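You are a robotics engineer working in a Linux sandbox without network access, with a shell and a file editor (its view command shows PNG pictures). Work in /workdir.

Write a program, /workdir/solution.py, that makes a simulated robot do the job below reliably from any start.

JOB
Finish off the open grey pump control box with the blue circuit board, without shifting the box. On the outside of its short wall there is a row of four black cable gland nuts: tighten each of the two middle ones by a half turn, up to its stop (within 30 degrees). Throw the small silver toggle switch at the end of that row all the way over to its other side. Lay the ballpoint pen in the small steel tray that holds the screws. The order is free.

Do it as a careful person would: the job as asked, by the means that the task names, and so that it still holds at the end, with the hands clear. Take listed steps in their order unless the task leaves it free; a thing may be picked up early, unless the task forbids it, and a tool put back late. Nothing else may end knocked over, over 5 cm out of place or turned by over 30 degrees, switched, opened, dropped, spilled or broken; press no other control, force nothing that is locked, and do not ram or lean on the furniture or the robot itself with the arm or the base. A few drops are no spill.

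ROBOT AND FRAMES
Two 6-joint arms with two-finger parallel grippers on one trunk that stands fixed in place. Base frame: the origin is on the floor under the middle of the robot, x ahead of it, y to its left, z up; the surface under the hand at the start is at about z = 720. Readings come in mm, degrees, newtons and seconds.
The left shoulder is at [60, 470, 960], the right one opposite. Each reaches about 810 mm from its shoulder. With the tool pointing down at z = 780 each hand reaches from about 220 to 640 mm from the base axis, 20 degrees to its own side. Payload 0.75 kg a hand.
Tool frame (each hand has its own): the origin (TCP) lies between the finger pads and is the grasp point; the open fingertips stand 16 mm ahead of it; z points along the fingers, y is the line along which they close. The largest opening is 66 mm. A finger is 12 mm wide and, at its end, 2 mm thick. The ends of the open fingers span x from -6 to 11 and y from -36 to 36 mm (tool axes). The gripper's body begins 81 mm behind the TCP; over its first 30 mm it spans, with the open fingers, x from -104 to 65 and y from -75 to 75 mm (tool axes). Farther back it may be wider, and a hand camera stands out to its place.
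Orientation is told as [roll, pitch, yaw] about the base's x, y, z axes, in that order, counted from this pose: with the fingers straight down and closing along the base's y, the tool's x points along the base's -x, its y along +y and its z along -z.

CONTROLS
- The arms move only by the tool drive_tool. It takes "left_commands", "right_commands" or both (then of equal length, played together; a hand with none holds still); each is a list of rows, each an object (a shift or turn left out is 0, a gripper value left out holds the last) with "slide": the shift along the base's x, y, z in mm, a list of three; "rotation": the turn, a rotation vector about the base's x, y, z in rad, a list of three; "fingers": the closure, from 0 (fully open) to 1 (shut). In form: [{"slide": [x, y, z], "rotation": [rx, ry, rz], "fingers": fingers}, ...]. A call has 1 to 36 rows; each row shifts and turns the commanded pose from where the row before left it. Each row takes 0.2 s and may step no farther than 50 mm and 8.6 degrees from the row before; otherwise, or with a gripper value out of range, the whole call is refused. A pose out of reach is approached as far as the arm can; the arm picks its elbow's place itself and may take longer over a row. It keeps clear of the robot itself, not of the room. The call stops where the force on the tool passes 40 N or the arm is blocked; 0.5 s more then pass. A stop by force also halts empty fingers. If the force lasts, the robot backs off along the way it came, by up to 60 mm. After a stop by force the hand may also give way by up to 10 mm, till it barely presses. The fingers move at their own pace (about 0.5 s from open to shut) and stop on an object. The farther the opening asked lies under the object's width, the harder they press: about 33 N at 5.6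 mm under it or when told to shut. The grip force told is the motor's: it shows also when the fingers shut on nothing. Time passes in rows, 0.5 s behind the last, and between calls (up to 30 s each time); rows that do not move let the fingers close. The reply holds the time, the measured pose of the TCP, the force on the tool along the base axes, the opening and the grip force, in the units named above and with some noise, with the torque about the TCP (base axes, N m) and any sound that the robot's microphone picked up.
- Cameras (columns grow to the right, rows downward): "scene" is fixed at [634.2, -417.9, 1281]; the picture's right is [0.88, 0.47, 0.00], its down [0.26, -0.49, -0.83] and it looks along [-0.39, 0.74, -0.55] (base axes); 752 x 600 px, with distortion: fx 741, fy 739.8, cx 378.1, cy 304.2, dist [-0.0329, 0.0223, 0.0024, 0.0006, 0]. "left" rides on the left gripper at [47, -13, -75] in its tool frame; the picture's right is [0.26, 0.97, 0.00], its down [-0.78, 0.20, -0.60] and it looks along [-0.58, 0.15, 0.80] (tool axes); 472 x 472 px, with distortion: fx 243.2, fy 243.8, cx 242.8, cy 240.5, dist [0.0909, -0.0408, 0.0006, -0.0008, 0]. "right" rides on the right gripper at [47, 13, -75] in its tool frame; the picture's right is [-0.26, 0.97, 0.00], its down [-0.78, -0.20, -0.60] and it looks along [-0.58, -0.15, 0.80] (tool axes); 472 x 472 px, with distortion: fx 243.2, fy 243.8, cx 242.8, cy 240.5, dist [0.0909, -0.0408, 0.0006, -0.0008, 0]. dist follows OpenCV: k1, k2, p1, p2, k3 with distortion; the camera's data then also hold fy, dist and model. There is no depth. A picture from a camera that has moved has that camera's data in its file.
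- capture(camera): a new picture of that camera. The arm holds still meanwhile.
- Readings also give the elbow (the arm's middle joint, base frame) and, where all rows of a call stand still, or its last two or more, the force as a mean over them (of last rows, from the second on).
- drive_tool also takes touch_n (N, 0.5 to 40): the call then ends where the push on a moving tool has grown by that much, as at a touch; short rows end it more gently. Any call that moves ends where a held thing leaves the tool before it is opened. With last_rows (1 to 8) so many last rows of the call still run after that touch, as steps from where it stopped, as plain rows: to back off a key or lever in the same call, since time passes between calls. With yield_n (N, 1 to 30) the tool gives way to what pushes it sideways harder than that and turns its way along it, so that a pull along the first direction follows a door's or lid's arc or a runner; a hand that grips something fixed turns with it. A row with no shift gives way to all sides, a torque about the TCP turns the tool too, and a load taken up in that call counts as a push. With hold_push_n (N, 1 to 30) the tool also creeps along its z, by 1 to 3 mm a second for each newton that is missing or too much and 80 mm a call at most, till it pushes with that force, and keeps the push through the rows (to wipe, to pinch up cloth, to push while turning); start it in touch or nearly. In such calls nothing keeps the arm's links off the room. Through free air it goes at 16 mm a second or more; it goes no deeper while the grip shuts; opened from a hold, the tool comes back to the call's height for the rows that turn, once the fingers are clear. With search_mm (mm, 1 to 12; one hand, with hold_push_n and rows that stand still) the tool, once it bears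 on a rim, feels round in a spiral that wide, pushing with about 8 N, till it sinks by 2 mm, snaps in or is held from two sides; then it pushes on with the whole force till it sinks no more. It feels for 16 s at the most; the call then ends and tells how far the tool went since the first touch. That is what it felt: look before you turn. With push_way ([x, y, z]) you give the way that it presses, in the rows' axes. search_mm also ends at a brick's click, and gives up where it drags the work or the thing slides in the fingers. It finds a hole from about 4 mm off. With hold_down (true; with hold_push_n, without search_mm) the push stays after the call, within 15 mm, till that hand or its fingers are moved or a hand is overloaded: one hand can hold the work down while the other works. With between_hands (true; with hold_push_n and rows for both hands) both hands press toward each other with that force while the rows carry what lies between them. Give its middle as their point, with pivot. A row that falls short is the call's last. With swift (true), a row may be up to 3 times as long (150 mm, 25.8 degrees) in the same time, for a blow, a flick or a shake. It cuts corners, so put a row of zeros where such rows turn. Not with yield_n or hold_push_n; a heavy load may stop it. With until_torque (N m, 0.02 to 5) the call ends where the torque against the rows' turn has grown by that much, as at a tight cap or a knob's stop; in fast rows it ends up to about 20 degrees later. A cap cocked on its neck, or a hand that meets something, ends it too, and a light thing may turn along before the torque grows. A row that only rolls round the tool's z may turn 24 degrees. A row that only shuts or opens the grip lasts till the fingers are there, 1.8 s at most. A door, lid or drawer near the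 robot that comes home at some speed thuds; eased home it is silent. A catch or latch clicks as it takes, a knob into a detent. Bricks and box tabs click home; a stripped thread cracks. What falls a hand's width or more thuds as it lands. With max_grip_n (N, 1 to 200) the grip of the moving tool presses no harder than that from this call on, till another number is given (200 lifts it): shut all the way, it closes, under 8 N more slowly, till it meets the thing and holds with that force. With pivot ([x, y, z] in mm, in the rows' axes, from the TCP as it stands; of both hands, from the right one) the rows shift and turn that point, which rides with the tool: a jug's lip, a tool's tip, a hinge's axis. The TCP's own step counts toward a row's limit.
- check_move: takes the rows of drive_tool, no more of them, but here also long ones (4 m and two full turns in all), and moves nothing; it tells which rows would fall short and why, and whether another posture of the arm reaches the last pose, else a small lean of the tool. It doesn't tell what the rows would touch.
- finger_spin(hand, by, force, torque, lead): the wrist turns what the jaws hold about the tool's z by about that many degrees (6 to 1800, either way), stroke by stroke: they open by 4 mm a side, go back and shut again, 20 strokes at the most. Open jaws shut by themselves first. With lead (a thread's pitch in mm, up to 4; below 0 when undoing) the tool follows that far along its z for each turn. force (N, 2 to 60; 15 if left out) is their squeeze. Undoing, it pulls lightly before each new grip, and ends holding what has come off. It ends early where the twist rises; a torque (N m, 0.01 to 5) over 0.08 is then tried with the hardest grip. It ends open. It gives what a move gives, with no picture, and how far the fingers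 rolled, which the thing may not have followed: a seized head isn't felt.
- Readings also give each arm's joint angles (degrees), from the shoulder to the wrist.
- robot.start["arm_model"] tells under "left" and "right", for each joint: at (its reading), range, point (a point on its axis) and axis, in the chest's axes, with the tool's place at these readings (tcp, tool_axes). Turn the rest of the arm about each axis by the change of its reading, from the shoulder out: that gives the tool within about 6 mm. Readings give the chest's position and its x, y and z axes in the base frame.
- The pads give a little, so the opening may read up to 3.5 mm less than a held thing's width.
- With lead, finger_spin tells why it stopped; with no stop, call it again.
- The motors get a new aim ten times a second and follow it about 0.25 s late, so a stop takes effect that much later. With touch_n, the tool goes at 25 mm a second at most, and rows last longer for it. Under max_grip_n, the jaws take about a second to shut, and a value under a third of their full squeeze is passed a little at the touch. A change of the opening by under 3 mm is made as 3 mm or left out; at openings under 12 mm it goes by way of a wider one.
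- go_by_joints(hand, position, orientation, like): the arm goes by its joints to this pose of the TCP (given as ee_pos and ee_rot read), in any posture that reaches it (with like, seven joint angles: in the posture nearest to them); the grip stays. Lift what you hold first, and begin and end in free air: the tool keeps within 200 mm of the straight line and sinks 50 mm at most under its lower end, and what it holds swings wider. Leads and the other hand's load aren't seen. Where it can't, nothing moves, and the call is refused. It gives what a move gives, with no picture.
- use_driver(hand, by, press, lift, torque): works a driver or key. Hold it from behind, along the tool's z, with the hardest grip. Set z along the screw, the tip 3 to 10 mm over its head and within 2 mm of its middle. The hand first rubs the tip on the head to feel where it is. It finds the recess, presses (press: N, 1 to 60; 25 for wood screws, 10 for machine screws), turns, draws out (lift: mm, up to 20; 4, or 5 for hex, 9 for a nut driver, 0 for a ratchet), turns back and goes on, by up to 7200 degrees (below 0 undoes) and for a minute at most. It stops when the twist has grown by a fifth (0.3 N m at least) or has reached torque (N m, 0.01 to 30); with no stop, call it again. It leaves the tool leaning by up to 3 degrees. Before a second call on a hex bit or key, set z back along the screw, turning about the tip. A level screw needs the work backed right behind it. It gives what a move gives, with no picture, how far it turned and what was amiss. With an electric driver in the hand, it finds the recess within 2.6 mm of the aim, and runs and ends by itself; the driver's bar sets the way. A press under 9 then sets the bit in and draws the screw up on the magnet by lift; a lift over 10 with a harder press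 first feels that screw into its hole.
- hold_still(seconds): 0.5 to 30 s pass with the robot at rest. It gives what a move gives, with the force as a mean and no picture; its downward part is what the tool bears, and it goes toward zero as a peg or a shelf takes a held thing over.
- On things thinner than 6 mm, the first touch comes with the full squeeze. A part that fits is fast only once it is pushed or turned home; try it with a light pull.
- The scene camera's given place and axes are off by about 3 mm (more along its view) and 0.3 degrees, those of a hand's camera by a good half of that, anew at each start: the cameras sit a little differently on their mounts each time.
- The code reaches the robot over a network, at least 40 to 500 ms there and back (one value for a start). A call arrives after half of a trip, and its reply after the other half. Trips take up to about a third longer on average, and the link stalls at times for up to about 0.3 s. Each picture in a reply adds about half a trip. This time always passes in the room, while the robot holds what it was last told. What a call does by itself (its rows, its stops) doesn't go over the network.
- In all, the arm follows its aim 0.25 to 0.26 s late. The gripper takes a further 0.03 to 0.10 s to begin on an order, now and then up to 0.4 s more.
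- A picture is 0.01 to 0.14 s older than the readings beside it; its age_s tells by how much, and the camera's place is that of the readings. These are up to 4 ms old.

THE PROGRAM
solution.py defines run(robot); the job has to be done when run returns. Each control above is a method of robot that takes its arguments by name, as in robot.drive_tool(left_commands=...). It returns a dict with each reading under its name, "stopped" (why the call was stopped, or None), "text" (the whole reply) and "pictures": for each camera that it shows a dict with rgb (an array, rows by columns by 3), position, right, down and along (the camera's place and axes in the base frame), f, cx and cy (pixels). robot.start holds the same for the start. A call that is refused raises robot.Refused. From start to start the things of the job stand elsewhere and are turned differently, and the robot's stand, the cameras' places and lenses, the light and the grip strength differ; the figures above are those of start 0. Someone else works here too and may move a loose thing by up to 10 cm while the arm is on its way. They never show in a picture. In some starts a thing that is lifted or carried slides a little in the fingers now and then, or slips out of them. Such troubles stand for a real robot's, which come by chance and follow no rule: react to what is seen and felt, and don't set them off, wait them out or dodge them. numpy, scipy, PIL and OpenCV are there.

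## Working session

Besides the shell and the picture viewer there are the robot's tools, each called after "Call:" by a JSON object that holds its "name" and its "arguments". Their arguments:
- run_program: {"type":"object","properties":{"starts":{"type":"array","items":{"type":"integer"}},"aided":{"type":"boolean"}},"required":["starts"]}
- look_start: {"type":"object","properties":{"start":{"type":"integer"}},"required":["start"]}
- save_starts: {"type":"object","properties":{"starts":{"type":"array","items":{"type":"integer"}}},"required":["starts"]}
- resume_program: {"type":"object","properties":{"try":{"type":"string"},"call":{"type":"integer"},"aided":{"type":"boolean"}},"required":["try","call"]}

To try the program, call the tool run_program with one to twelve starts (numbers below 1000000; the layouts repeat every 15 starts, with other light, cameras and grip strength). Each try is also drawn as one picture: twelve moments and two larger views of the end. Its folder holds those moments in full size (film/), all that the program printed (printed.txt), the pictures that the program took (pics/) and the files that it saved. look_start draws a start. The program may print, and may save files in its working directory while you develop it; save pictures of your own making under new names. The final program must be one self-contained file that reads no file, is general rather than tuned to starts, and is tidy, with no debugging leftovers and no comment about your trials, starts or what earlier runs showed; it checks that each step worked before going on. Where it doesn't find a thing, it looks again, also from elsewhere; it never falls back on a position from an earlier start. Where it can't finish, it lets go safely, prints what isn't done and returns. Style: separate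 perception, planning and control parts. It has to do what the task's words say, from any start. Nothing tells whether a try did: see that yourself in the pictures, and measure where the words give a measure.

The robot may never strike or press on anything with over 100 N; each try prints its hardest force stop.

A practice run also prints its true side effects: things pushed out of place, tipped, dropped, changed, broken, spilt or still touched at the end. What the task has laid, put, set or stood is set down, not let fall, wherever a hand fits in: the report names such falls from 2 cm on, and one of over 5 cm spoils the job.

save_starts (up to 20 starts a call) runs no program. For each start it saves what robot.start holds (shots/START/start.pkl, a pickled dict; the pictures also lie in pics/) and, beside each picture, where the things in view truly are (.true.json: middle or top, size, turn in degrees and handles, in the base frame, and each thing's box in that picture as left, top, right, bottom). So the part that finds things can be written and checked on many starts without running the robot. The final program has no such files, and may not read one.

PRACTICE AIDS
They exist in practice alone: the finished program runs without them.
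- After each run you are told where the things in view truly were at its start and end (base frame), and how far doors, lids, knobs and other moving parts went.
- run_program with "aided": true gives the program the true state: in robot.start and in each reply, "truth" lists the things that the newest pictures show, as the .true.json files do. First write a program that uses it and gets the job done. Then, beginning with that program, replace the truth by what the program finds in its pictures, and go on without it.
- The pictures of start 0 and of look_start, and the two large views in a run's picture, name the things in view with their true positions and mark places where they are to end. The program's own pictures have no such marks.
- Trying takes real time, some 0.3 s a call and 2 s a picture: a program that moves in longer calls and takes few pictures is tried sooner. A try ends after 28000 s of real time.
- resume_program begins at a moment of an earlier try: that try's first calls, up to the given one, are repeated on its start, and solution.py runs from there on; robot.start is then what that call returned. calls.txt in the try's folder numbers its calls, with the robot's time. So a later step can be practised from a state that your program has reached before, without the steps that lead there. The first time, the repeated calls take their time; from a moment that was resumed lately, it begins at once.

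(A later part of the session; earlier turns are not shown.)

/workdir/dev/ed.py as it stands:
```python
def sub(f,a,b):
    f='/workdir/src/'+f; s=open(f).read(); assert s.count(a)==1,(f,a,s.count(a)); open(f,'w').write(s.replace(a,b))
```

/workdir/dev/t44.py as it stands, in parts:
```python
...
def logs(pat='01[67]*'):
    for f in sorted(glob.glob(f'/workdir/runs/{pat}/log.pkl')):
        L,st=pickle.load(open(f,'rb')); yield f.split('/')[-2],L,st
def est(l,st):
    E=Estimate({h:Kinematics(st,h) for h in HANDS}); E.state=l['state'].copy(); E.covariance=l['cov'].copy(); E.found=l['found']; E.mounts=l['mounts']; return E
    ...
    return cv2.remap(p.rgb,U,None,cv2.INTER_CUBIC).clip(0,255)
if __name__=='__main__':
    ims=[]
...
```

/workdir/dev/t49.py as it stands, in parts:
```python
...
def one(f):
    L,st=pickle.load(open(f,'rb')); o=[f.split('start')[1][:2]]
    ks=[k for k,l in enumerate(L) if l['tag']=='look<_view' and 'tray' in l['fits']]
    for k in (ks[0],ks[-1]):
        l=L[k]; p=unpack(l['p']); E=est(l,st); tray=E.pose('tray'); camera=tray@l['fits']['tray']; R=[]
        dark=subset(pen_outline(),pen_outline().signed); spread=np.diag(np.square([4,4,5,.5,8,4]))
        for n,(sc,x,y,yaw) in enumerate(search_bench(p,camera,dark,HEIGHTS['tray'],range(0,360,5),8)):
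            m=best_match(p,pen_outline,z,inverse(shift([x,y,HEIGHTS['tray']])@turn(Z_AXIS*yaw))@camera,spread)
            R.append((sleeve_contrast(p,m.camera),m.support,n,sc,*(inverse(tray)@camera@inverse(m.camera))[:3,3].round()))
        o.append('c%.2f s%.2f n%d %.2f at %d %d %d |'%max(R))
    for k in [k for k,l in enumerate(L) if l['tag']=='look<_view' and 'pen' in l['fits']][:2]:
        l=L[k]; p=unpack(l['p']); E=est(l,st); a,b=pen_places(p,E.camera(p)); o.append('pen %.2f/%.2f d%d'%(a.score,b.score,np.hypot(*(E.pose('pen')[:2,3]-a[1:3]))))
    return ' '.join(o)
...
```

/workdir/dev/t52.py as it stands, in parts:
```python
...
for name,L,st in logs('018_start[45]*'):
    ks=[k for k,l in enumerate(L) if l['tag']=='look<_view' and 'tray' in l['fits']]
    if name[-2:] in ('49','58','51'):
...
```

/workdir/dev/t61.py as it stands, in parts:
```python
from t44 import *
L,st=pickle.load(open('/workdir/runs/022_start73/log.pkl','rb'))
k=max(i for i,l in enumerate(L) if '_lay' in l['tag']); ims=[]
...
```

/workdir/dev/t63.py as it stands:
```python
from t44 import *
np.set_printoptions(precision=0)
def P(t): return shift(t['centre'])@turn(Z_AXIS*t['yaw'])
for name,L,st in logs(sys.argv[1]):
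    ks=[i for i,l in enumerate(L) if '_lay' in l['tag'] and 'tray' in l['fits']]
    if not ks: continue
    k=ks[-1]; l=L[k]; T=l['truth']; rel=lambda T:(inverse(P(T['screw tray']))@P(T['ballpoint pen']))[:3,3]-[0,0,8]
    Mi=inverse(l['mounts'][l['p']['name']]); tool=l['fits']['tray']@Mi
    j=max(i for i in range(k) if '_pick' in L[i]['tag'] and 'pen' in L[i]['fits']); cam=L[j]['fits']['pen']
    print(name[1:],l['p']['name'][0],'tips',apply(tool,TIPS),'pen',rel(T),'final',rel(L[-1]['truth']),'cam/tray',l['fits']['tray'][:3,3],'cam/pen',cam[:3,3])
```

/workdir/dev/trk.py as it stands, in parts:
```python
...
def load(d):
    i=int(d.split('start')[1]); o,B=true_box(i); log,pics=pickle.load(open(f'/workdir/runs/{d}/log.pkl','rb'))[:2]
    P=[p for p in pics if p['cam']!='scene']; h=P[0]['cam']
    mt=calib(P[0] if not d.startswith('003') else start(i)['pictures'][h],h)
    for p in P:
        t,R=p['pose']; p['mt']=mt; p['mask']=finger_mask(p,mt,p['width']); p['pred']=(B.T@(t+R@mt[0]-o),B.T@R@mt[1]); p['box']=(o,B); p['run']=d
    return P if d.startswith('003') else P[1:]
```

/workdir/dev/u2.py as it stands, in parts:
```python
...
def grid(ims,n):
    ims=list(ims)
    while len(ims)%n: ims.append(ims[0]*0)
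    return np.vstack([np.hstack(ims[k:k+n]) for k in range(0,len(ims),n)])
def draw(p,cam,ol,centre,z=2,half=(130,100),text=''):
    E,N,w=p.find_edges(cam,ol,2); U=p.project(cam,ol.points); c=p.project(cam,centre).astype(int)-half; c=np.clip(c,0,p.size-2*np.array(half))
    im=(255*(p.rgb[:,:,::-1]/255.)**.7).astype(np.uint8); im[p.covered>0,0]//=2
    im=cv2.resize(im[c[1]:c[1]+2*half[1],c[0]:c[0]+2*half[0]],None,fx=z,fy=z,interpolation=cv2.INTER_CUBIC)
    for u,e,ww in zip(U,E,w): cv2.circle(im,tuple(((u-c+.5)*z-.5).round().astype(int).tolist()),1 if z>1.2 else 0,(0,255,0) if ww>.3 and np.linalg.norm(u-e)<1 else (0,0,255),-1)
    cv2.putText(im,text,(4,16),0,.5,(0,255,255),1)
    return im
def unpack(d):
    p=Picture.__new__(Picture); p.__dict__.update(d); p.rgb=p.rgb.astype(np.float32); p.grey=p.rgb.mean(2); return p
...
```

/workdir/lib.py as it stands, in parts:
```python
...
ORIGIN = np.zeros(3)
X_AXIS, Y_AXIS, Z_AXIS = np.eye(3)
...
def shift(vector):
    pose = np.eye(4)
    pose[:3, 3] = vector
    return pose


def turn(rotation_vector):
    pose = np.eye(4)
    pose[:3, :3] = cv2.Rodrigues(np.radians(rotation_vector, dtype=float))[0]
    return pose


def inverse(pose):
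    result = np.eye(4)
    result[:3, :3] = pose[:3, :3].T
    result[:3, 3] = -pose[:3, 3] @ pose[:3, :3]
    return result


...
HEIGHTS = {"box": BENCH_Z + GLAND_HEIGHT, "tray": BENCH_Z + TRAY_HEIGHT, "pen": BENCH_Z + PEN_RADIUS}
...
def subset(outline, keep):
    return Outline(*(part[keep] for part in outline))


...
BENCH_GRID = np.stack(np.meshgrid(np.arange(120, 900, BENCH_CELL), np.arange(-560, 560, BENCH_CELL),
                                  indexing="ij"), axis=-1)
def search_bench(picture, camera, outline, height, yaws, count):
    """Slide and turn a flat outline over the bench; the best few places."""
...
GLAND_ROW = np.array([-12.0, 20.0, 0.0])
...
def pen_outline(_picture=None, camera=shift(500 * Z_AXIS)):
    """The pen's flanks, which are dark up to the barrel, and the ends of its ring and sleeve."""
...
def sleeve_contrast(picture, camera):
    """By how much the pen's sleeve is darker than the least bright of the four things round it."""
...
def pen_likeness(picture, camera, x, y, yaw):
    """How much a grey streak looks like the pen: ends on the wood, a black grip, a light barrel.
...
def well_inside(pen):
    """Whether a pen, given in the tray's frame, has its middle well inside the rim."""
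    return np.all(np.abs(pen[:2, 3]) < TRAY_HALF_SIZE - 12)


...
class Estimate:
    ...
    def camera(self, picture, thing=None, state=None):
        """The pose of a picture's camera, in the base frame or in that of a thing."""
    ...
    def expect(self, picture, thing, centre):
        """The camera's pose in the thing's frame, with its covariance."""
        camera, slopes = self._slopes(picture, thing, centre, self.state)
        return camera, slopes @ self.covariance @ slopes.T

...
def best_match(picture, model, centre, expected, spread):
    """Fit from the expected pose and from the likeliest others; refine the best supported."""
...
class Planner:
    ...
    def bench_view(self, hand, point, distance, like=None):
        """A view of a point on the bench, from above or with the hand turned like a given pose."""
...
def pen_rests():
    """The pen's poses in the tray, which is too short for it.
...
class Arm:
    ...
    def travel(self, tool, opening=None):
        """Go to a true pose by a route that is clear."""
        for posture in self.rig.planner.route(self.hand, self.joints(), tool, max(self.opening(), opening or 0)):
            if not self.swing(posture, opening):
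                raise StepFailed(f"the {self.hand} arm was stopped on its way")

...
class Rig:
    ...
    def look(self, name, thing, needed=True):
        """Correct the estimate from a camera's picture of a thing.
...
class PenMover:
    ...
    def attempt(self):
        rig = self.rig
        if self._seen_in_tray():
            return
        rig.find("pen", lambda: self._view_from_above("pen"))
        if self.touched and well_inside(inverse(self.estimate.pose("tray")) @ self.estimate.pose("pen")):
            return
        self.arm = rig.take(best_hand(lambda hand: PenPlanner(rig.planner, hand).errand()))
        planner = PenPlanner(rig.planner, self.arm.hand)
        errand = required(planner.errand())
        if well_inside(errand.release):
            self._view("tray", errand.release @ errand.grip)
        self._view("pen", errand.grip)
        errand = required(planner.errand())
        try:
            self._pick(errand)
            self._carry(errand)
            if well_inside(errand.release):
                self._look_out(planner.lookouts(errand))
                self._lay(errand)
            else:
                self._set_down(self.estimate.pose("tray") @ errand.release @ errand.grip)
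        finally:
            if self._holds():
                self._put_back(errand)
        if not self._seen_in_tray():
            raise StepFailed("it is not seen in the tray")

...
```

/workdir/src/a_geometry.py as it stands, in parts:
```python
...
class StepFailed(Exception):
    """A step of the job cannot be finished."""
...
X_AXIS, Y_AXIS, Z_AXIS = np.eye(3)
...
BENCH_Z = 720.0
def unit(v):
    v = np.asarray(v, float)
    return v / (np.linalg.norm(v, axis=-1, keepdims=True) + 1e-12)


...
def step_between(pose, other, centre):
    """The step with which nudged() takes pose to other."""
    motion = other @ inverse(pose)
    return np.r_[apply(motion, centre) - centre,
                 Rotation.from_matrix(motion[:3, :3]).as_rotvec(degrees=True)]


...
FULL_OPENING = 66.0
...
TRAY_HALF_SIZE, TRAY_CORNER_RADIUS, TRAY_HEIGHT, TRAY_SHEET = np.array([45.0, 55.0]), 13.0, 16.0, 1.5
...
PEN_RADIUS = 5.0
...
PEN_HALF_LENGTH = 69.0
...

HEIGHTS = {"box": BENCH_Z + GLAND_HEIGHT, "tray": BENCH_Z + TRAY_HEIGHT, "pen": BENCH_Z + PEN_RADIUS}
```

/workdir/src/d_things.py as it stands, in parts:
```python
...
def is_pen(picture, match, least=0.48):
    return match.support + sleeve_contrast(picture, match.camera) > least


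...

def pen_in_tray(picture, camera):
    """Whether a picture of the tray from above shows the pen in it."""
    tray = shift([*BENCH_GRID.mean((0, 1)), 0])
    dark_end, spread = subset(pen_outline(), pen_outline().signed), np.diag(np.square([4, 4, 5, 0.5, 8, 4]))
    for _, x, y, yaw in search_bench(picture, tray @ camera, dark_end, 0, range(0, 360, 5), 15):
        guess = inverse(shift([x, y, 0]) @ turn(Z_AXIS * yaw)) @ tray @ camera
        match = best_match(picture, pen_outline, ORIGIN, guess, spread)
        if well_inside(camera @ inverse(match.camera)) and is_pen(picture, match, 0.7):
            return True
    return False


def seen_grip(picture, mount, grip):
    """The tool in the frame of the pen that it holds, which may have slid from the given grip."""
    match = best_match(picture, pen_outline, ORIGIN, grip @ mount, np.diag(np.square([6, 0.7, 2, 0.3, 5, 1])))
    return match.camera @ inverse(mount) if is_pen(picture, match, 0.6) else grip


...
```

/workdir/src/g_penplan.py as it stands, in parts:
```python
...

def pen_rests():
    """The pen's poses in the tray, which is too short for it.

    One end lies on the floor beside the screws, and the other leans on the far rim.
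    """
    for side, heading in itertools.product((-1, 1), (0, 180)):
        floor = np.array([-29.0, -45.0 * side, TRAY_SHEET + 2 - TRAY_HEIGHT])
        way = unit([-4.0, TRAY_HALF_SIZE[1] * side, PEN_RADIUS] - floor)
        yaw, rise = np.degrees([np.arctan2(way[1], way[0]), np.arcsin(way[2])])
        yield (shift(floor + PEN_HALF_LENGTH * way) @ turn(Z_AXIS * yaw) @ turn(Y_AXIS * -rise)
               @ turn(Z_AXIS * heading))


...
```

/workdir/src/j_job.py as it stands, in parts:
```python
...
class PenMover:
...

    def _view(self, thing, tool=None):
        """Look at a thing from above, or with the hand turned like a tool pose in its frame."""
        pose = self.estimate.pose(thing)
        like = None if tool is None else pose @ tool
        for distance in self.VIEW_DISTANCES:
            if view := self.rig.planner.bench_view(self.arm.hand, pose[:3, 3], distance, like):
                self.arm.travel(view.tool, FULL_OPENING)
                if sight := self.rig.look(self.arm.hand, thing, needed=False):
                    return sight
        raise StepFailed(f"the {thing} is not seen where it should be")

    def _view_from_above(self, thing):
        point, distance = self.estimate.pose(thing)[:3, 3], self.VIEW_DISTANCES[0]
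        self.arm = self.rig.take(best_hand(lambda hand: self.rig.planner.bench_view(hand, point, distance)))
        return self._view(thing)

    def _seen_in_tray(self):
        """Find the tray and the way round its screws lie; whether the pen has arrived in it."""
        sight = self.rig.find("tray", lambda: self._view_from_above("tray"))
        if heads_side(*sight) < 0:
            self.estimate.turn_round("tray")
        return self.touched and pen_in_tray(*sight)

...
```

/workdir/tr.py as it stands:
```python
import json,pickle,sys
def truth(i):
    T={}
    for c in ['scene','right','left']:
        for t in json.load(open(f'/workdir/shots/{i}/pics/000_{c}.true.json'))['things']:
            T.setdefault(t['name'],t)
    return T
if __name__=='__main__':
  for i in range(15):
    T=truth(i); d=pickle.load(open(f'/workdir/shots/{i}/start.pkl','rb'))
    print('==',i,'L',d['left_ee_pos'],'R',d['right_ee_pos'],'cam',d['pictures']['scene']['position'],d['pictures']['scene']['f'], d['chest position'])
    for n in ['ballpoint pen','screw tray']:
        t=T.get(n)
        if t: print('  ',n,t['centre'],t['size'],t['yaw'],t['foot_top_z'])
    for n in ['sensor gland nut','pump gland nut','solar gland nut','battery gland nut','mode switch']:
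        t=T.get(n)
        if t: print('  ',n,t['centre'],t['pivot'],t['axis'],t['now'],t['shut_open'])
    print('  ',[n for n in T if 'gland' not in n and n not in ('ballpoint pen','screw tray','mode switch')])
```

```bash
cd /workdir/dev; cat u2.py; python t63.py '022*'; cat > t70.py <<'E'
from t44 import *
L,st=pickle.load(open('/workdir/runs/022_start73/log.pkl','rb'))
ims=[]
for k,l in enumerate(L):
    if any(s in l['tag'] for s in ('_pick','_lay','_look_out')) or l['tag']=='look<_view':
        if len(ims)>=12: break
        p=unpack(l['p']); im=p.rgb.astype(np.uint8)[:,:,::-1].copy(); cv2.putText(im,'%d %s'%(k,l['tag']),(4,14),0,.5,(0,255,255),1); ims.append(cv2.resize(im,(400,400)))
cv2.imwrite('/workdir/v/t70.png',grid(ims,4))
E
python t70.py
```

```text
import sys,pickle,glob,os; sys.path.insert(0,'/workdir')
from lib import *
from tr import truth
np.set_printoptions(suppress=True,precision=2,linewidth=200)
def true_box(i):
    t=truth(i%15)['pump gland nut']; yaw=np.degrees(np.arctan2(t['axis'][1],t['axis'][0]))
    return np.r_[t['pivot'],round((yaw+12)/45)*45-12]
def start(i): return pickle.load(open(f'/workdir/shots/{i}/start.pkl','rb'))
def grid(ims,n):
    ims=list(ims)
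    while len(ims)%n: ims.append(ims[0]*0)
    return np.vstack([np.hstack(ims[k:k+n]) for k in range(0,len(ims),n)])
def draw(p,cam,ol,centre,z=2,half=(130,100),text=''):
    E,N,w=p.find_edges(cam,ol,2); U=p.project(cam,ol.points); c=p.project(cam,centre).astype(int)-half; c=np.clip(c,0,p.size-2*np.array(half))
    im=(255*(p.rgb[:,:,::-1]/255.)**.7).astype(np.uint8); im[p.covered>0,0]//=2
    im=cv2.resize(im[c[1]:c[1]+2*half[1],c[0]:c[0]+2*half[0]],None,fx=z,fy=z,interpolation=cv2.INTER_CUBIC)
    for u,e,ww in zip(U,E,w): cv2.circle(im,tuple(((u-c+.5)*z-.5).round().astype(int).tolist()),1 if z>1.2 else 0,(0,255,0) if ww>.3 and np.linalg.norm(u-e)<1 else (0,0,255),-1)
    cv2.putText(im,text,(4,16),0,.5,(0,255,255),1)
    return im
def unpack(d):
    p=Picture.__new__(Picture); p.__dict__.update(d); p.rgb=p.rgb.astype(np.float32); p.grey=p.rgb.mean(2); return p
def crop(p,cam,centre,z=3,half=(90,75),gamma=.55,text='',pts=None):
    c=p.project(cam,np.array(centre,float)).astype(int)-half; c=np.clip(c,0,p.size-2*np.array(half))
    im=(255*(p.rgb[:,:,::-1]/255.)**gamma).astype(np.uint8)
    im=cv2.resize(im[c[1]:c[1]+2*half[1],c[0]:c[0]+2*half[0]],None,fx=z,fy=z,interpolation=cv2.INTER_CUBIC)
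    for k,P in enumerate(pts or []):
        for u in p.project(cam,P): cv2.circle(im,tuple(((u-c+.5)*z-.5).round().astype(int).tolist()),1 if z>1.5 else 0,[(0,255,0),(0,0,255),(255,200,0),(255,0,255)][k%4],-1)
    cv2.putText(im,text,(4,16),0,.5,(0,255,255),1)
    return im
22_start64 r tips [-11. -28.  16.] pen [-12. -21.  15.] final [-15. -23.   0.] cam/tray [-2. 49. 80.] cam/pen [-61.  11.  98.]
22_start66 l tips [-14. -19.  20.] pen [-12. -19.  15.] final [-13. -17.  -1.] cam/tray [-46. -27. 118.] cam/pen [ 18. -28. 117.]
22_start68 l tips [-15.  21.  19.] pen [-14.  19.  20.] final [-16.  18.   0.] cam/tray [ 29. -22. 104.] cam/pen [-23. -12. 115.]
22_start69 r tips [-14.  25.  17.] pen [-14.  19.  20.] final [-13.  20.   0.] cam/tray [ -2. -38.  95.] cam/pen [-41.  13. 104.]
22_start70 l tips [-15.  16.  15.] pen [-15.  20.  13.] final [-12.  16.  -1.] cam/tray [ -3.  12. 117.] cam/pen [ 16. -12. 119.]
22_start71 r tips [-12. -21.  15.] pen [-12. -19.  18.] final [-11. -20.   0.] cam/tray [-35.  33.  98.] cam/pen [-43.  11. 106.]
22_start72 r tips [-10. -24.  16.] pen [-12. -20.  17.] final [ -8. -20.   0.] cam/tray [-49.  40.  87.] cam/pen [-60.  15.  99.]
22_start73 r tips [-12. -24.  21.] pen [-12. -31.  18.] final [-12. -34.   1.] cam/tray [-13.  70.  60.] cam/pen [94.  6. 74.]
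```

View /workdir/v/t70.png

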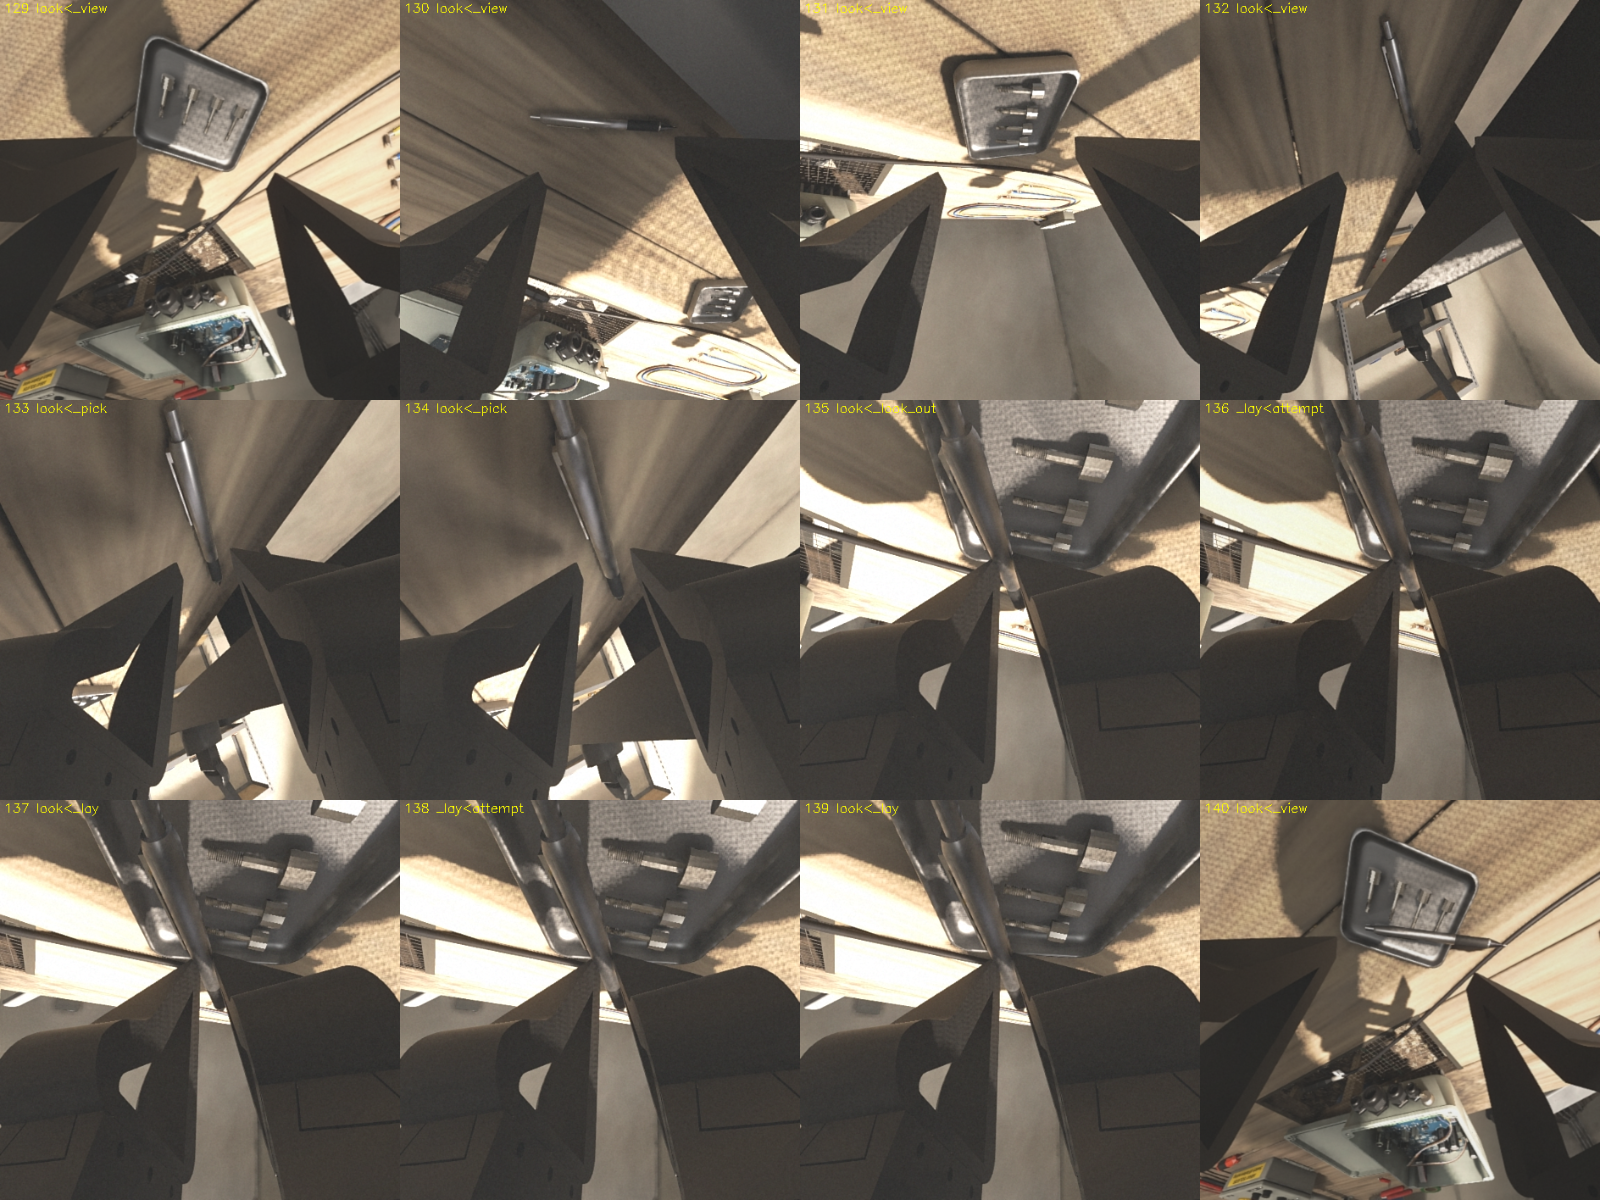

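```bash
cd /workdir/dev; grep -n "" ../runs/022_start73/out.txt | awk -F: '/match 129/{f=1} f{print; n++} n>62{exit}' | cut -c1-170 | grep -v "travel<" ; cat > t70.py <<'E'
from t44 import *
L,st=pickle.load(open('/workdir/runs/022_start73/log.pkl','rb'))
ims=[]
for k in (130,132,133,134):
    l=L[k]; p=unpack(l['p']); E=est(l,st); cam=l['fits'].get('pen',E.camera(p,'pen'))
    ims.append(draw(p,cam,pen_outline(p,cam),np.array([20.,0,0]),3,(100,130),str(k)+str('pen' in l['fits'])))
cv2.imwrite('/workdir/v/t70.png',grid(ims,4))
E
python t70.py
```

```text
244:match 129 tray_outline 0.93 0.4
245:look 129 left tray [ 6.6 -3.4 1.4 -1.9 -0.6 2.2] sup 0.93 strain 0.4
248:match 130 pen_outline 0.64 0.7
249:look 130 right pen [ -2.5 -10.1 10.8 -1.7 1. -5.8] sup 0.64 strain 0.7
251:match 131 tray_outline 0.83 3.4
252:look 131 right tray [ -4.2 3.3 -14.9 0.9 0. 2.3] sup 0.83 strain 3.4
254:match 132 pen_outline 0.65 1.2
255:look 132 right pen [-4.1 1.5 -1.8 0.3 -0.5 -1. ] sup 0.65 strain 1.2
257:match 133 pen_outline 0.66 0.7
258:look 133 right pen [ 0.2 1. -1.5 -0.1 0.3 0. ] sup 0.66 strain 0.7
259:r move<_pick [ 232.1 -248.8 740.3] miss [-1.9 -1.1 -0.7] w 25.9 F 3 | 0.0 0.0 -25.0 [0 0 0]
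260:match 134 pen_outline 0.68 0.2
261:look 134 right pen [ 0.2 0.4 -0.2 -0. -0. 0. ] sup 0.68 strain 0.2
262:r settle<_pick [ 233.9 -247.2 740.1] miss [0.4 0.3 0.1] w 25.9 F 2 | 0.0 0.0 -25.0 [0 0 0]
263:r move<_pick [ 227.3 -243.5 727.6] miss [ 2.2 -2.1 3.9] w 25.0 F 12 | 0.0 0.0 -25.0 [0 0 0]
264:r relax<_pick [ 227.1 -243.8 727.8] miss [-0.2 -0.3 0.2] w 25.9 F 4 | 0.0 0.0 -25.0 [0 0 0]
265:r grip<_pick [ 227.2 -243.9 728.1] miss [-0.1 -0.4 0.5] w 8.0 F 6 | 0.0 0.0 -25.0 [0 0 0] pen [ 228 -241 724] -59.0 [717.0, 732.0]
266:r move<_pick [ 226.3 -241.2 761. ] miss [1.2 0.2 1.8] w 8.0 F 2 | 0.0 0.0 -25.0 [0 0 0] pen [ 227 -238 757] -58.0 [750.0, 765.0]
267:r _carry<attempt [385.6 96.4 761.6] miss [2.5 0.4 2.4] w 8.0 F 8 | 0.0 0.0 -25.0 [0 0 0] pen [393 97 760] -131.0 [754.0, 765.0]
268:r move<_look_out [383. 94.8 757.4] miss [-0.1 -1.1 -1.9] w 8.0 F 4 | 0.0 0.0 -25.0 [0 0 0] pen [390 95 755] -131.0 [749.0, 762.0]
269:match 135 tray_outline 0.76 0.4
270:look 135 right tray [-2.1 -0.3 1.2 -0.1 0.4 -0.2] sup 0.76 strain 0.4
271:match 136 pen_outline 0.78 0.9
272:slid [ 2.1 -0.2 0.1 0. -1.3 -0.8]
273:r move<_lay [385.2 97.4 752.9] miss [-0.2 -0.9 -2.3] w 8.0 F 8 | 0.0 0.0 -25.0 [0 0 0] pen [391 99 750] -129.0 [733.0, 767.0]
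274:match 137 tray_outline 0.79 0.6
275:look 137 right tray [-0.3 0.3 -0.5 -0.2 0.4 -0.1] sup 0.79 strain 0.6
276:match 138 pen_outline 0.78 0.1
277:slid [ 0.8 -0.1 0.1 0. 1.1 -0. ]
278:r move<_lay [386.5 98.9 756.6] miss [ 0.4 -0. 1.4] w 8.0 F 3 | 0.0 0.0 -25.0 [0 0 0] pen [393 101 754] -129.0 [738.0, 770.0]
279:match 139 tray_outline 0.81 0.2
280:look 139 right tray [ 0.1 0.3 0.1 -0.1 0.2 -0. ] sup 0.81 strain 0.2
281:r move<_set_down [388.3 100.4 740.6] miss [2.2 1.5 4.4] w 8.0 F 7 | 0.0 0.0 -25.0 [0 0 0] pen [395 102 738] -130.0 [722.0, 754.0]
282:r relax<_set_down [388.6 100.7 741. ] miss [0.3 0.3 0.4] w 8.0 F 3 | 0.0 0.0 -25.0 [0 0 0] pen [395 103 738] -130.0 [722.0, 754.0]
283:r grip<_set_down [388.6 101. 741.5] miss [0.4 0.5 0.9] w 17.0 F 5 | 0.0 0.0 -25.0 [0 0 0] pen [396 102 737] -130.0 [720.0, 755.0]
284:r move<_set_down [368. 85.2 771.1] miss [ 1. -0.9 -1.5] w 17.0 F 4 | 0.0 0.0 -25.0 [0 0 0] pen [396 102 737] -130.0 [720.0, 755.0]
287:match 140 tray_outline 0.89 2.0
288:look 140 left tray [-1.6 -0.2 0.4 0.5 0.2 -0.1] sup 0.89 strain 2.0
289:match 140 pen_outline 0.42 0.6
290:match 140 pen_outline 0.4 0.6
291:match 140 pen_outline 0.54 0.4
292:match 140 pen_outline 0.38 1.2
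293:match 140 pen_outline 0.43 0.4
294:match 140 pen_outline 0.54 4.0
295:match 140 pen_outline 0.36 0.2
296:match 140 pen_outline 0.43 1.8
297:match 140 pen_outline 0.35 0.5
298:match 140 pen_outline 0.41 2.5
299:match 140 pen_outline 0.44 0.6
300:match 140 pen_outline 0.48 4.3
301:match 140 pen_outline 0.36 1.1
302:match 140 pen_outline 0.59 1.2
303:match 140 pen_outline 0.36 4.1
304:in tray False
305:FAIL it is not seen in the tray
```

View /workdir/v/t70.png

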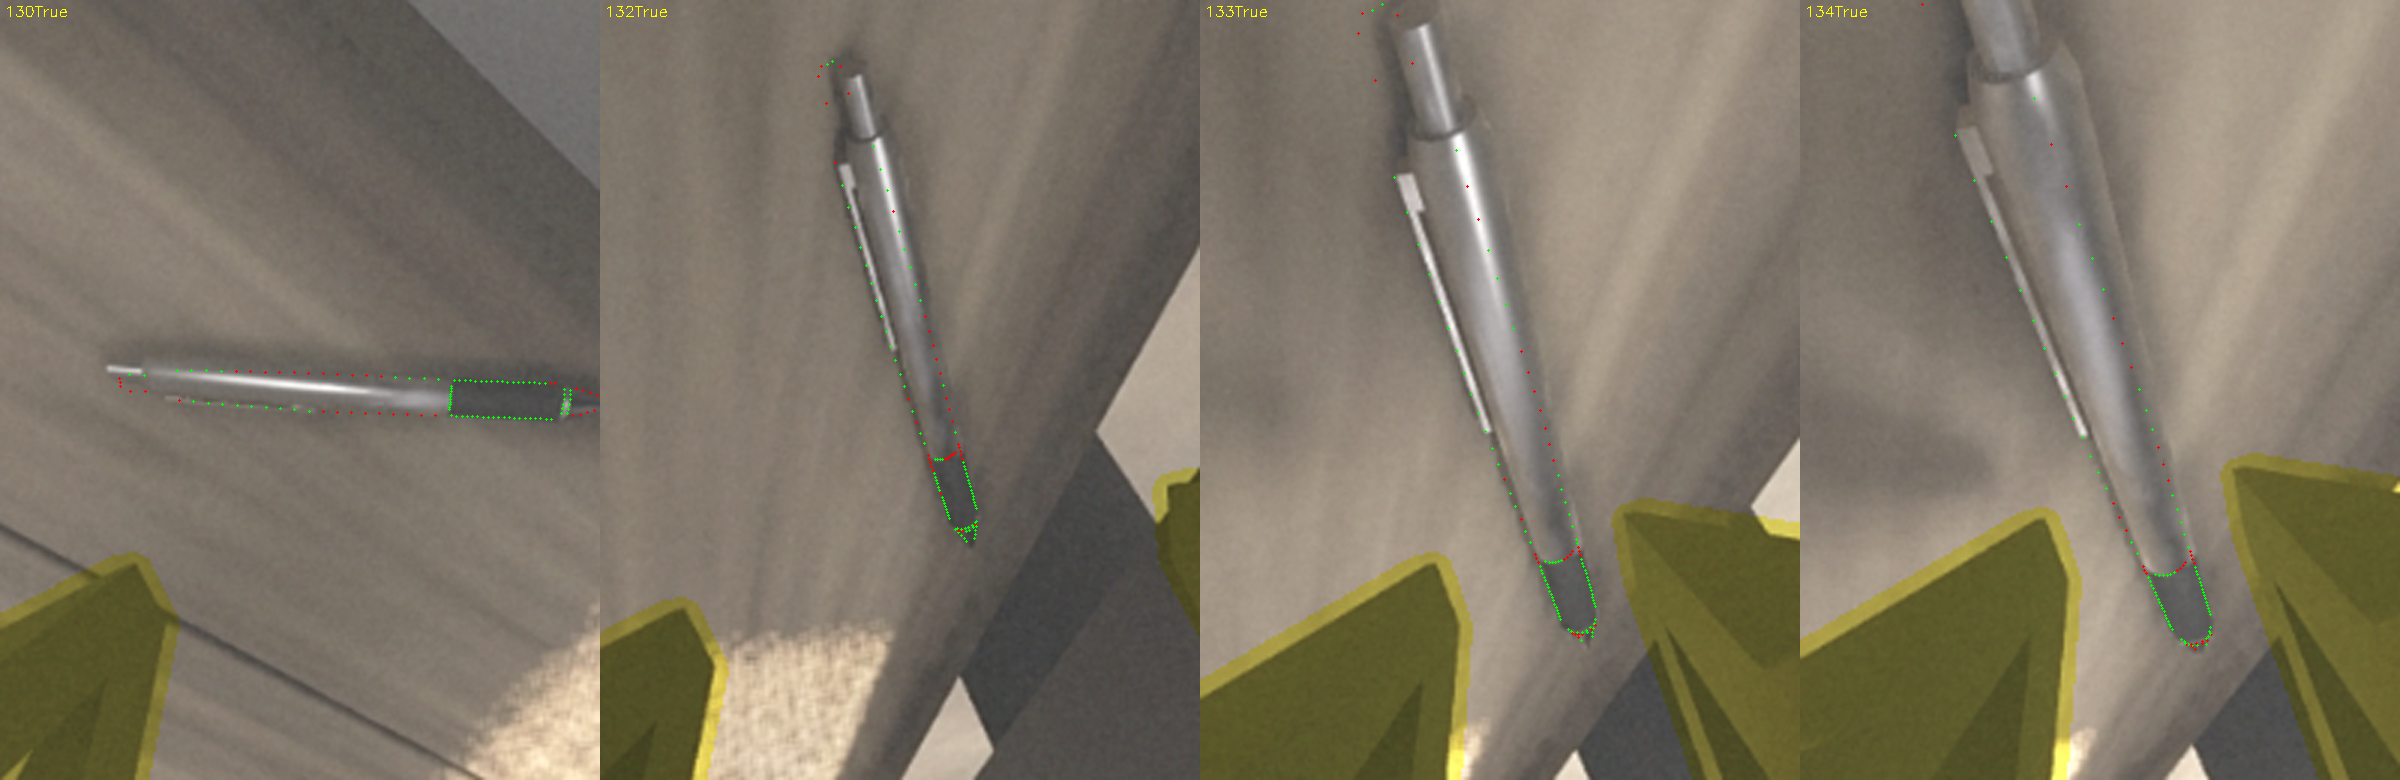

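```bash
cd /workdir/dev; cat ed.py; cat > t71.py <<'E'
from t44 import *
from multiprocessing import Pool
cv2.setNumThreads(1)
def cands(picture,camera):
    tray = shift([*BENCH_GRID.mean((0, 1)), 0])
    dark_end = subset(pen_outline(), pen_outline().signed)
    A=[inverse(tray)@shift([x, y, 0]) @ turn(Z_AXIS * yaw) for _, x, y, yaw in search_bench(picture, tray @ camera, dark_end, 0, range(0, 360, 5), 15)]
    B=[turn(Z_AXIS*f)@r for f in (0,180) for r in pen_rests()]
    out=[]
    for G,sp in ((A,[4, 4, 5, 0.5, 8, 4]),(B,[9,7,4,.5,5,6])):
        R=[(0,0,0,0)]
        for g in G:
            m=best_match(picture,pen_outline,ORIGIN,inverse(g)@camera,np.diag(np.square(sp)))
            pen=camera@inverse(m.camera)
            if well_inside(pen): R.append((m.support+sleeve_contrast(picture,m.camera),*pen[:3,3]))
        out.append(max(R))
    return out
def one(f):
    L,st=pickle.load(open(f,'rb')); o=[f.split('/')[-2][1:]]
    ks=[k for k,l in enumerate(L) if l['tag']=='look<_view' and 'tray' in l['fits']]
    if not ks or not any('_lay' in l['tag'] for l in L): return ''
    for k in (ks[0],ks[-1]):
        l=L[k]; p=unpack(l['p']); a,b=cands(p,l['fits']['tray'])
        o.append('%.2f %.2f |'%(a[0],b[0]))
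    o.append('%d %d %d'%max(a,b)[1:])
    return ' '.join(o)
if __name__=='__main__':
    R=[r for r in Pool(2).map(one,sorted(glob.glob('/workdir/runs/01[6789]*/log.pkl')+glob.glob('/workdir/runs/02*/log.pkl')),1) if r]
    for k in range(0,len(R),2): print(*R[k:k+2],sep='    ')
E
time python t71.py
```

```text
def sub(f,a,b):
    f='/workdir/src/'+f; s=open(f).read(); assert s.count(a)==1,(f,a,s.count(a)); open(f,'w').write(s.replace(a,b))
16_start16 0.00 0.27 | 1.37 1.37 | -10 19 -3    16_start18 0.00 0.61 | 0.73 0.82 | -25 6 -14
16_start28 0.00 0.45 | 1.53 1.52 | -11 -29 -2    17_start32 0.21 0.27 | 1.60 1.57 | -9 -23 -2
17_start34 0.00 0.49 | 1.36 1.37 | -16 -19 -1    17_start35 0.00 0.56 | 1.36 1.36 | -12 -21 -2
17_start36 0.00 0.28 | 1.38 1.37 | -12 -21 -2    17_start37 0.36 0.36 | 1.19 1.21 | -11 20 -2
17_start38 0.00 0.29 | 0.95 0.95 | -15 20 -2    17_start40 0.00 0.25 | 1.46 1.45 | -10 22 -2
17_start42 0.29 0.29 | 1.04 1.19 | -11 23 0    17_start44 0.00 0.48 | 0.00 0.49 | 17 -4 -6
18_start30 0.00 0.31 | 1.58 1.58 | -9 -21 -5    18_start39 0.54 0.35 | 1.80 1.80 | -11 24 -6
18_start41 0.00 0.21 | 0.83 0.84 | -12 -21 0    18_start44 0.00 0.37 | 1.68 1.69 | -14 -23 -1
18_start48 0.00 0.36 | 1.36 1.38 | -17 20 -1    18_start49 0.00 0.37 | 1.21 1.19 | -9 25 2
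18_start51 0.00 0.49 | 0.97 0.99 | -14 -18 -3    18_start58 0.00 0.29 | 1.49 1.50 | -11 -26 -2
20_start60 0.23 0.39 | 1.57 1.58 | -10 -20 -3    20_start61 0.00 0.27 | 1.04 1.02 | -11 -24 0
20_start62 0.00 0.31 | 1.35 1.35 | -12 -19 -2    20_start63 0.00 0.41 | 1.10 1.10 | -18 15 0
22_start64 0.00 0.27 | 0.73 0.71 | -14 -28 1    22_start66 0.00 0.61 | 0.80 0.82 | -13 -16 -3
22_start68 0.00 0.34 | 1.43 1.43 | -16 19 -3    22_start69 0.00 0.39 | 1.46 1.45 | -10 21 -7
22_start70 0.00 0.31 | 1.45 1.45 | -9 16 -2    22_start71 0.00 0.49 | 1.34 1.34 | -12 -22 -2
22_start72 0.31 0.19 | 1.56 1.55 | -10 -23 -6    22_start73 0.00 0.30 | 0.00 0.89 | -15 -34 1
real	2m57.054s
user	5m42.074s
sys	0m1.350s
```

```bash
cd /workdir/dev; cat > t72.py <<'E'
from t44 import *
from multiprocessing import Pool
cv2.setNumThreads(1)
def one(f):
    L,st=pickle.load(open(f,'rb')); o=[]; ims=[]
    txt=open(f.replace('log.pkl','out.txt')).read()
    for k,l in enumerate(L):
        if l['tag']=='look<_view' and 'tray' not in l['fits'] and f'match {k} pen_outline' in txt and 'ballpoint pen' in l['truth']:
            p=unpack(l['p']); E=est(l,st); m=best_match(p,pen_outline,ORIGIN,*E.expect(p,'pen',ORIGIN))
            P=E.camera(p)@inverse(m.camera); d=np.linalg.norm(P[:2,3]-l['truth']['ballpoint pen']['centre'][:2])
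            pl=pen_likeness(p,shift([400,0,HEIGHTS['pen']])@m.camera,400,0,0)
            o.append((d>40,m.support,sleeve_contrast(p,m.camera),pl.score,f.split('/')[-2][1:],k))
    return o
if __name__=='__main__':
    R=sum(Pool(2).map(one,sorted(glob.glob('/workdir/runs/01[789]*/log.pkl')+glob.glob('/workdir/runs/02*/log.pkl')),1),[])
    pickle.dump(R,open('t72.pkl','wb'))
    for neg in (0,1):
        S=[r for r in R if r[0]==neg]; print(len(S))
        for key in (lambda r:r[1]+r[2],lambda r:r[3]):
            print(*['%.2f+%.2f L%.2f %s:%d;'%r[1:] for r in sorted(S,key=key,reverse=neg)[:6]])
E
time python t72.py
```

```text
96
0.49+-0.01 L0.78 17_start41:4; 0.68+-0.13 L1.03 18_start58:20; 0.65+-0.09 L0.86 18_start58:22; 0.59+-0.02 L1.16 17_start40:9; 0.47+0.30 L0.77 22_start66:46; 0.65+0.13 L1.14 20_start63:39;
0.70+0.52 L0.63 17_start41:14; 0.67+0.48 L0.65 17_start41:19; 0.47+0.30 L0.77 22_start66:46; 0.49+-0.01 L0.78 17_start41:4; 0.82+0.65 L0.78 18_start49:6; 0.78+0.48 L0.81 22_start64:42;
19
0.20+0.02 L0.16 22_start73:187; 0.24+-0.05 L0.13 22_start73:176; 0.18+-0.06 L0.13 22_start73:175; 0.17+-0.11 L0.08 22_start73:164; 0.08+-0.02 L0.07 22_start73:155; 0.14+-0.08 L0.16 22_start73:165;
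0.02+-0.05 L0.20 18_start58:16; 0.06+-0.06 L0.20 18_start58:17; 0.04+-0.06 L0.18 22_start73:143; 0.02+-0.07 L0.18 22_start73:142; 0.20+-0.15 L0.17 22_start73:186; 0.14+-0.08 L0.16 22_start73:165;
real	0m19.391s
user	0m29.401s
sys	0m0.871s
```

```bash
cd /workdir/dev; cat > e1.py <<'E'
from ed import sub
rests='''def pen_rests():
    """The pen's poses in the tray, which is too short for it.

    One end lies on the floor beside the screws, and the other leans on the far rim.
    """
    for side, heading in itertools.product((-1, 1), (0, 180)):
        floor = np.array([-29.0, -45.0 * side, TRAY_SHEET + 2 - TRAY_HEIGHT])
        way = unit([-4.0, TRAY_HALF_SIZE[1] * side, PEN_RADIUS] - floor)
        yaw, rise = np.degrees([np.arctan2(way[1], way[0]), np.arcsin(way[2])])
        yield (shift(floor + PEN_HALF_LENGTH * way) @ turn(Z_AXIS * yaw) @ turn(Y_AXIS * -rise)
               @ turn(Z_AXIS * heading))
'''
sub('g_penplan.py',rests+'\n\n','')
sub('a_geometry.py','"pen": BENCH_Z + PEN_RADIUS}\n','"pen": BENCH_Z + PEN_RADIUS}\n\n\n'+rests)
s=open('/workdir/src/d_things.py').read()
a=s[s.index('def pen_in_tray'):s.index('def seen_grip')]
sub('d_things.py',a,'''def pen_in_tray(picture, camera):
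    """Whether a picture of the tray from above shows the pen in it, laid or fallen."""
    middle = BENCH_GRID.mean((0, 1))
    dark_end, spread = subset(pen_outline(), pen_outline().signed), np.diag(np.square([9, 7, 4, 0.5, 6, 6]))
    streaks = search_bench(picture, shift([*middle, 0]) @ camera, dark_end, 0, range(0, 360, 5), 15)
    guesses = [turn(Z_AXIS * flip) @ rest for flip in (0, 180) for rest in pen_rests()]
    guesses += [shift([x - middle[0], y - middle[1], 0]) @ turn(Z_AXIS * yaw) for _, x, y, yaw in streaks]
    matches = (best_match(picture, pen_outline, ORIGIN, inverse(guess) @ camera, spread)
               for guess in guesses if well_inside(guess))
    return any(well_inside(camera @ inverse(match.camera)) and is_pen(picture, match, 0.7) for match in matches)


''')
s=open('/workdir/src/j_job.py').read()
a=s[s.index('    def _view(self, thing'):s.index('    def _view_from_above')]
sub('j_job.py',a,'''    def _sights(self, thing, tool=None):
        """Looks at a thing from above, or with the hand turned like a tool pose in its frame."""
        pose = self.estimate.pose(thing)
        like = None if tool is None else pose @ tool
        for distance in self.VIEW_DISTANCES:
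            if view := self.rig.planner.bench_view(self.arm.hand, pose[:3, 3], distance, like):
                self.arm.travel(view.tool, FULL_OPENING)
                if sight := self.rig.look(self.arm.hand, thing, needed=False):
                    yield sight

    def _view(self, thing, tool=None):
        for sight in self._sights(thing, tool):
            return sight
        raise StepFailed(f"the {thing} is not seen where it should be")

''')
sub('j_job.py','return self.touched and pen_in_tray(*sight)','return self.touched and any(pen_in_tray(*sight) for sight in self._sights("tray"))')
E
python e1.py; cd ..; ./build.sh dev/hook.py; cd dev; cat > t73.py <<'E'
from t44 import *
from multiprocessing import Pool
cv2.setNumThreads(1)
def one(f):
    L,st=pickle.load(open(f,'rb')); o=[f.split('start')[1][:2]]
    ks=[k for k,l in enumerate(L) if l['tag']=='look<_view' and 'tray' in l['fits']]
    if not ks or not any('_lay' in l['tag'] for l in L): return ''
    return o[0]+':'+''.join(str(int(pen_in_tray(unpack(L[k]['p']),L[k]['fits']['tray']))) for k in (ks[0],ks[-1]))
if __name__=='__main__':
    print(*[r for r in Pool(2).map(one,sorted(glob.glob('/workdir/runs/01[6789]*/log.pkl')+glob.glob('/workdir/runs/02*/log.pkl')),1) if r])
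E
time python t73.py
cat > t74.py <<'E'
# false box matches: fit the box model, as expected in a wall view, to pictures of other things
from t44 import *
from multiprocessing import Pool
cv2.setNumThreads(1)
def one(f):
    L,st=pickle.load(open(f,'rb')); o=[]
    w=[l for l in L if 'view_wall' in l['tag']][0]; E=est(w,st); e,sp=E.expect(unpack(w['p']),'box',GLAND_ROW)
    for l in [l for l in L if l['tag']=='look<_view' and l['p']['name']==w['p']['name']][:12]:
        o.append(best_match(unpack(l['p']),box_outline,GLAND_ROW,e,sp).support)
    # the true wall, but the guess is far off
    p=unpack(w['p']); far=[]
    for d in ([0,35,0],[0,-35,0],[0,65,0],[40,0,0],[-40,0,0]):
        m=best_match(p,box_outline,GLAND_ROW,shift(d)@e,sp); 
        if 'box' in w['fits'] and np.linalg.norm(step_between(m.camera,w['fits']['box'],GLAND_ROW)[:3])>8: far.append(m.support)
    return o,far
if __name__=='__main__':
    R=Pool(2).map(one,sorted(glob.glob('/workdir/runs/02[02]*/log.pkl'))[:-1],1)
    for k in (0,1): a=np.sort(sum((r[k] for r in R),[])); print(len(a),a[::-1][:12])
E
time python t74.py
```

```text
16:01 18:01 28:01 32:01 34:01 35:01 36:01 37:01 38:01 40:01 42:01 44:00 30:01 39:01 41:01 44:01 48:01 49:01 51:01 58:01 60:01 61:01 62:01 63:01 64:01 66:01 68:01 69:01 70:01 71:01 72:01 73:01
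27 [0.3  0.27 0.25 0.25 0.25 0.24 0.24 0.24 0.22 0.21 0.21 0.21]
3 [0.46 0.37 0.3 ]
real	1m29.920s
user	2m49.199s
sys	0m1.079s

real	1m1.949s
user	1m43.776s
sys	0m0.593s
```

```bash
cd /workdir/dev; cat > t75.py <<'E'
from t44 import *
import re
R=[]
for name,L,st in logs('02[02]*'):
    for t in open(f'/workdir/runs/{name}/out.txt'):
        m=re.match(r'look (\d+) (left|right) box .* sup (\S+)',t)
        if m and 'box' in L[int(m[1])]['fits'] and 'overv' not in L[int(m[1])]['tag']: R.append((np.linalg.norm(L[int(m[1])]['fits']['box'][:3,3]-GLAND_ROW),float(m[3])))
R=np.array(R)
for a in range(70,260,15):
    s=R[(R[:,0]>=a)&(R[:,0]<a+15),1]
    if len(s): print(a,len(s),np.sort(s)[:4],np.median(s))
E
python t75.py
```

```text
70 2 [0.34 0.34] 0.34
85 29 [0.53 0.54 0.56 0.56] 0.62
100 111 [0.35 0.36 0.47 0.48] 0.57
115 45 [0.33 0.45 0.46 0.46] 0.62
130 28 [0.4  0.46 0.49 0.5 ] 0.63
145 32 [0.47 0.49 0.53 0.53] 0.625
160 45 [0.47 0.5  0.51 0.53] 0.65
175 50 [0.46 0.49 0.56 0.58] 0.685
190 21 [0.52 0.54 0.59 0.6 ] 0.71
205 12 [0.6  0.64 0.67 0.69] 0.72
220 18 [0.58 0.59 0.62 0.62] 0.69
235 2 [0.55 0.77] 0.66
```

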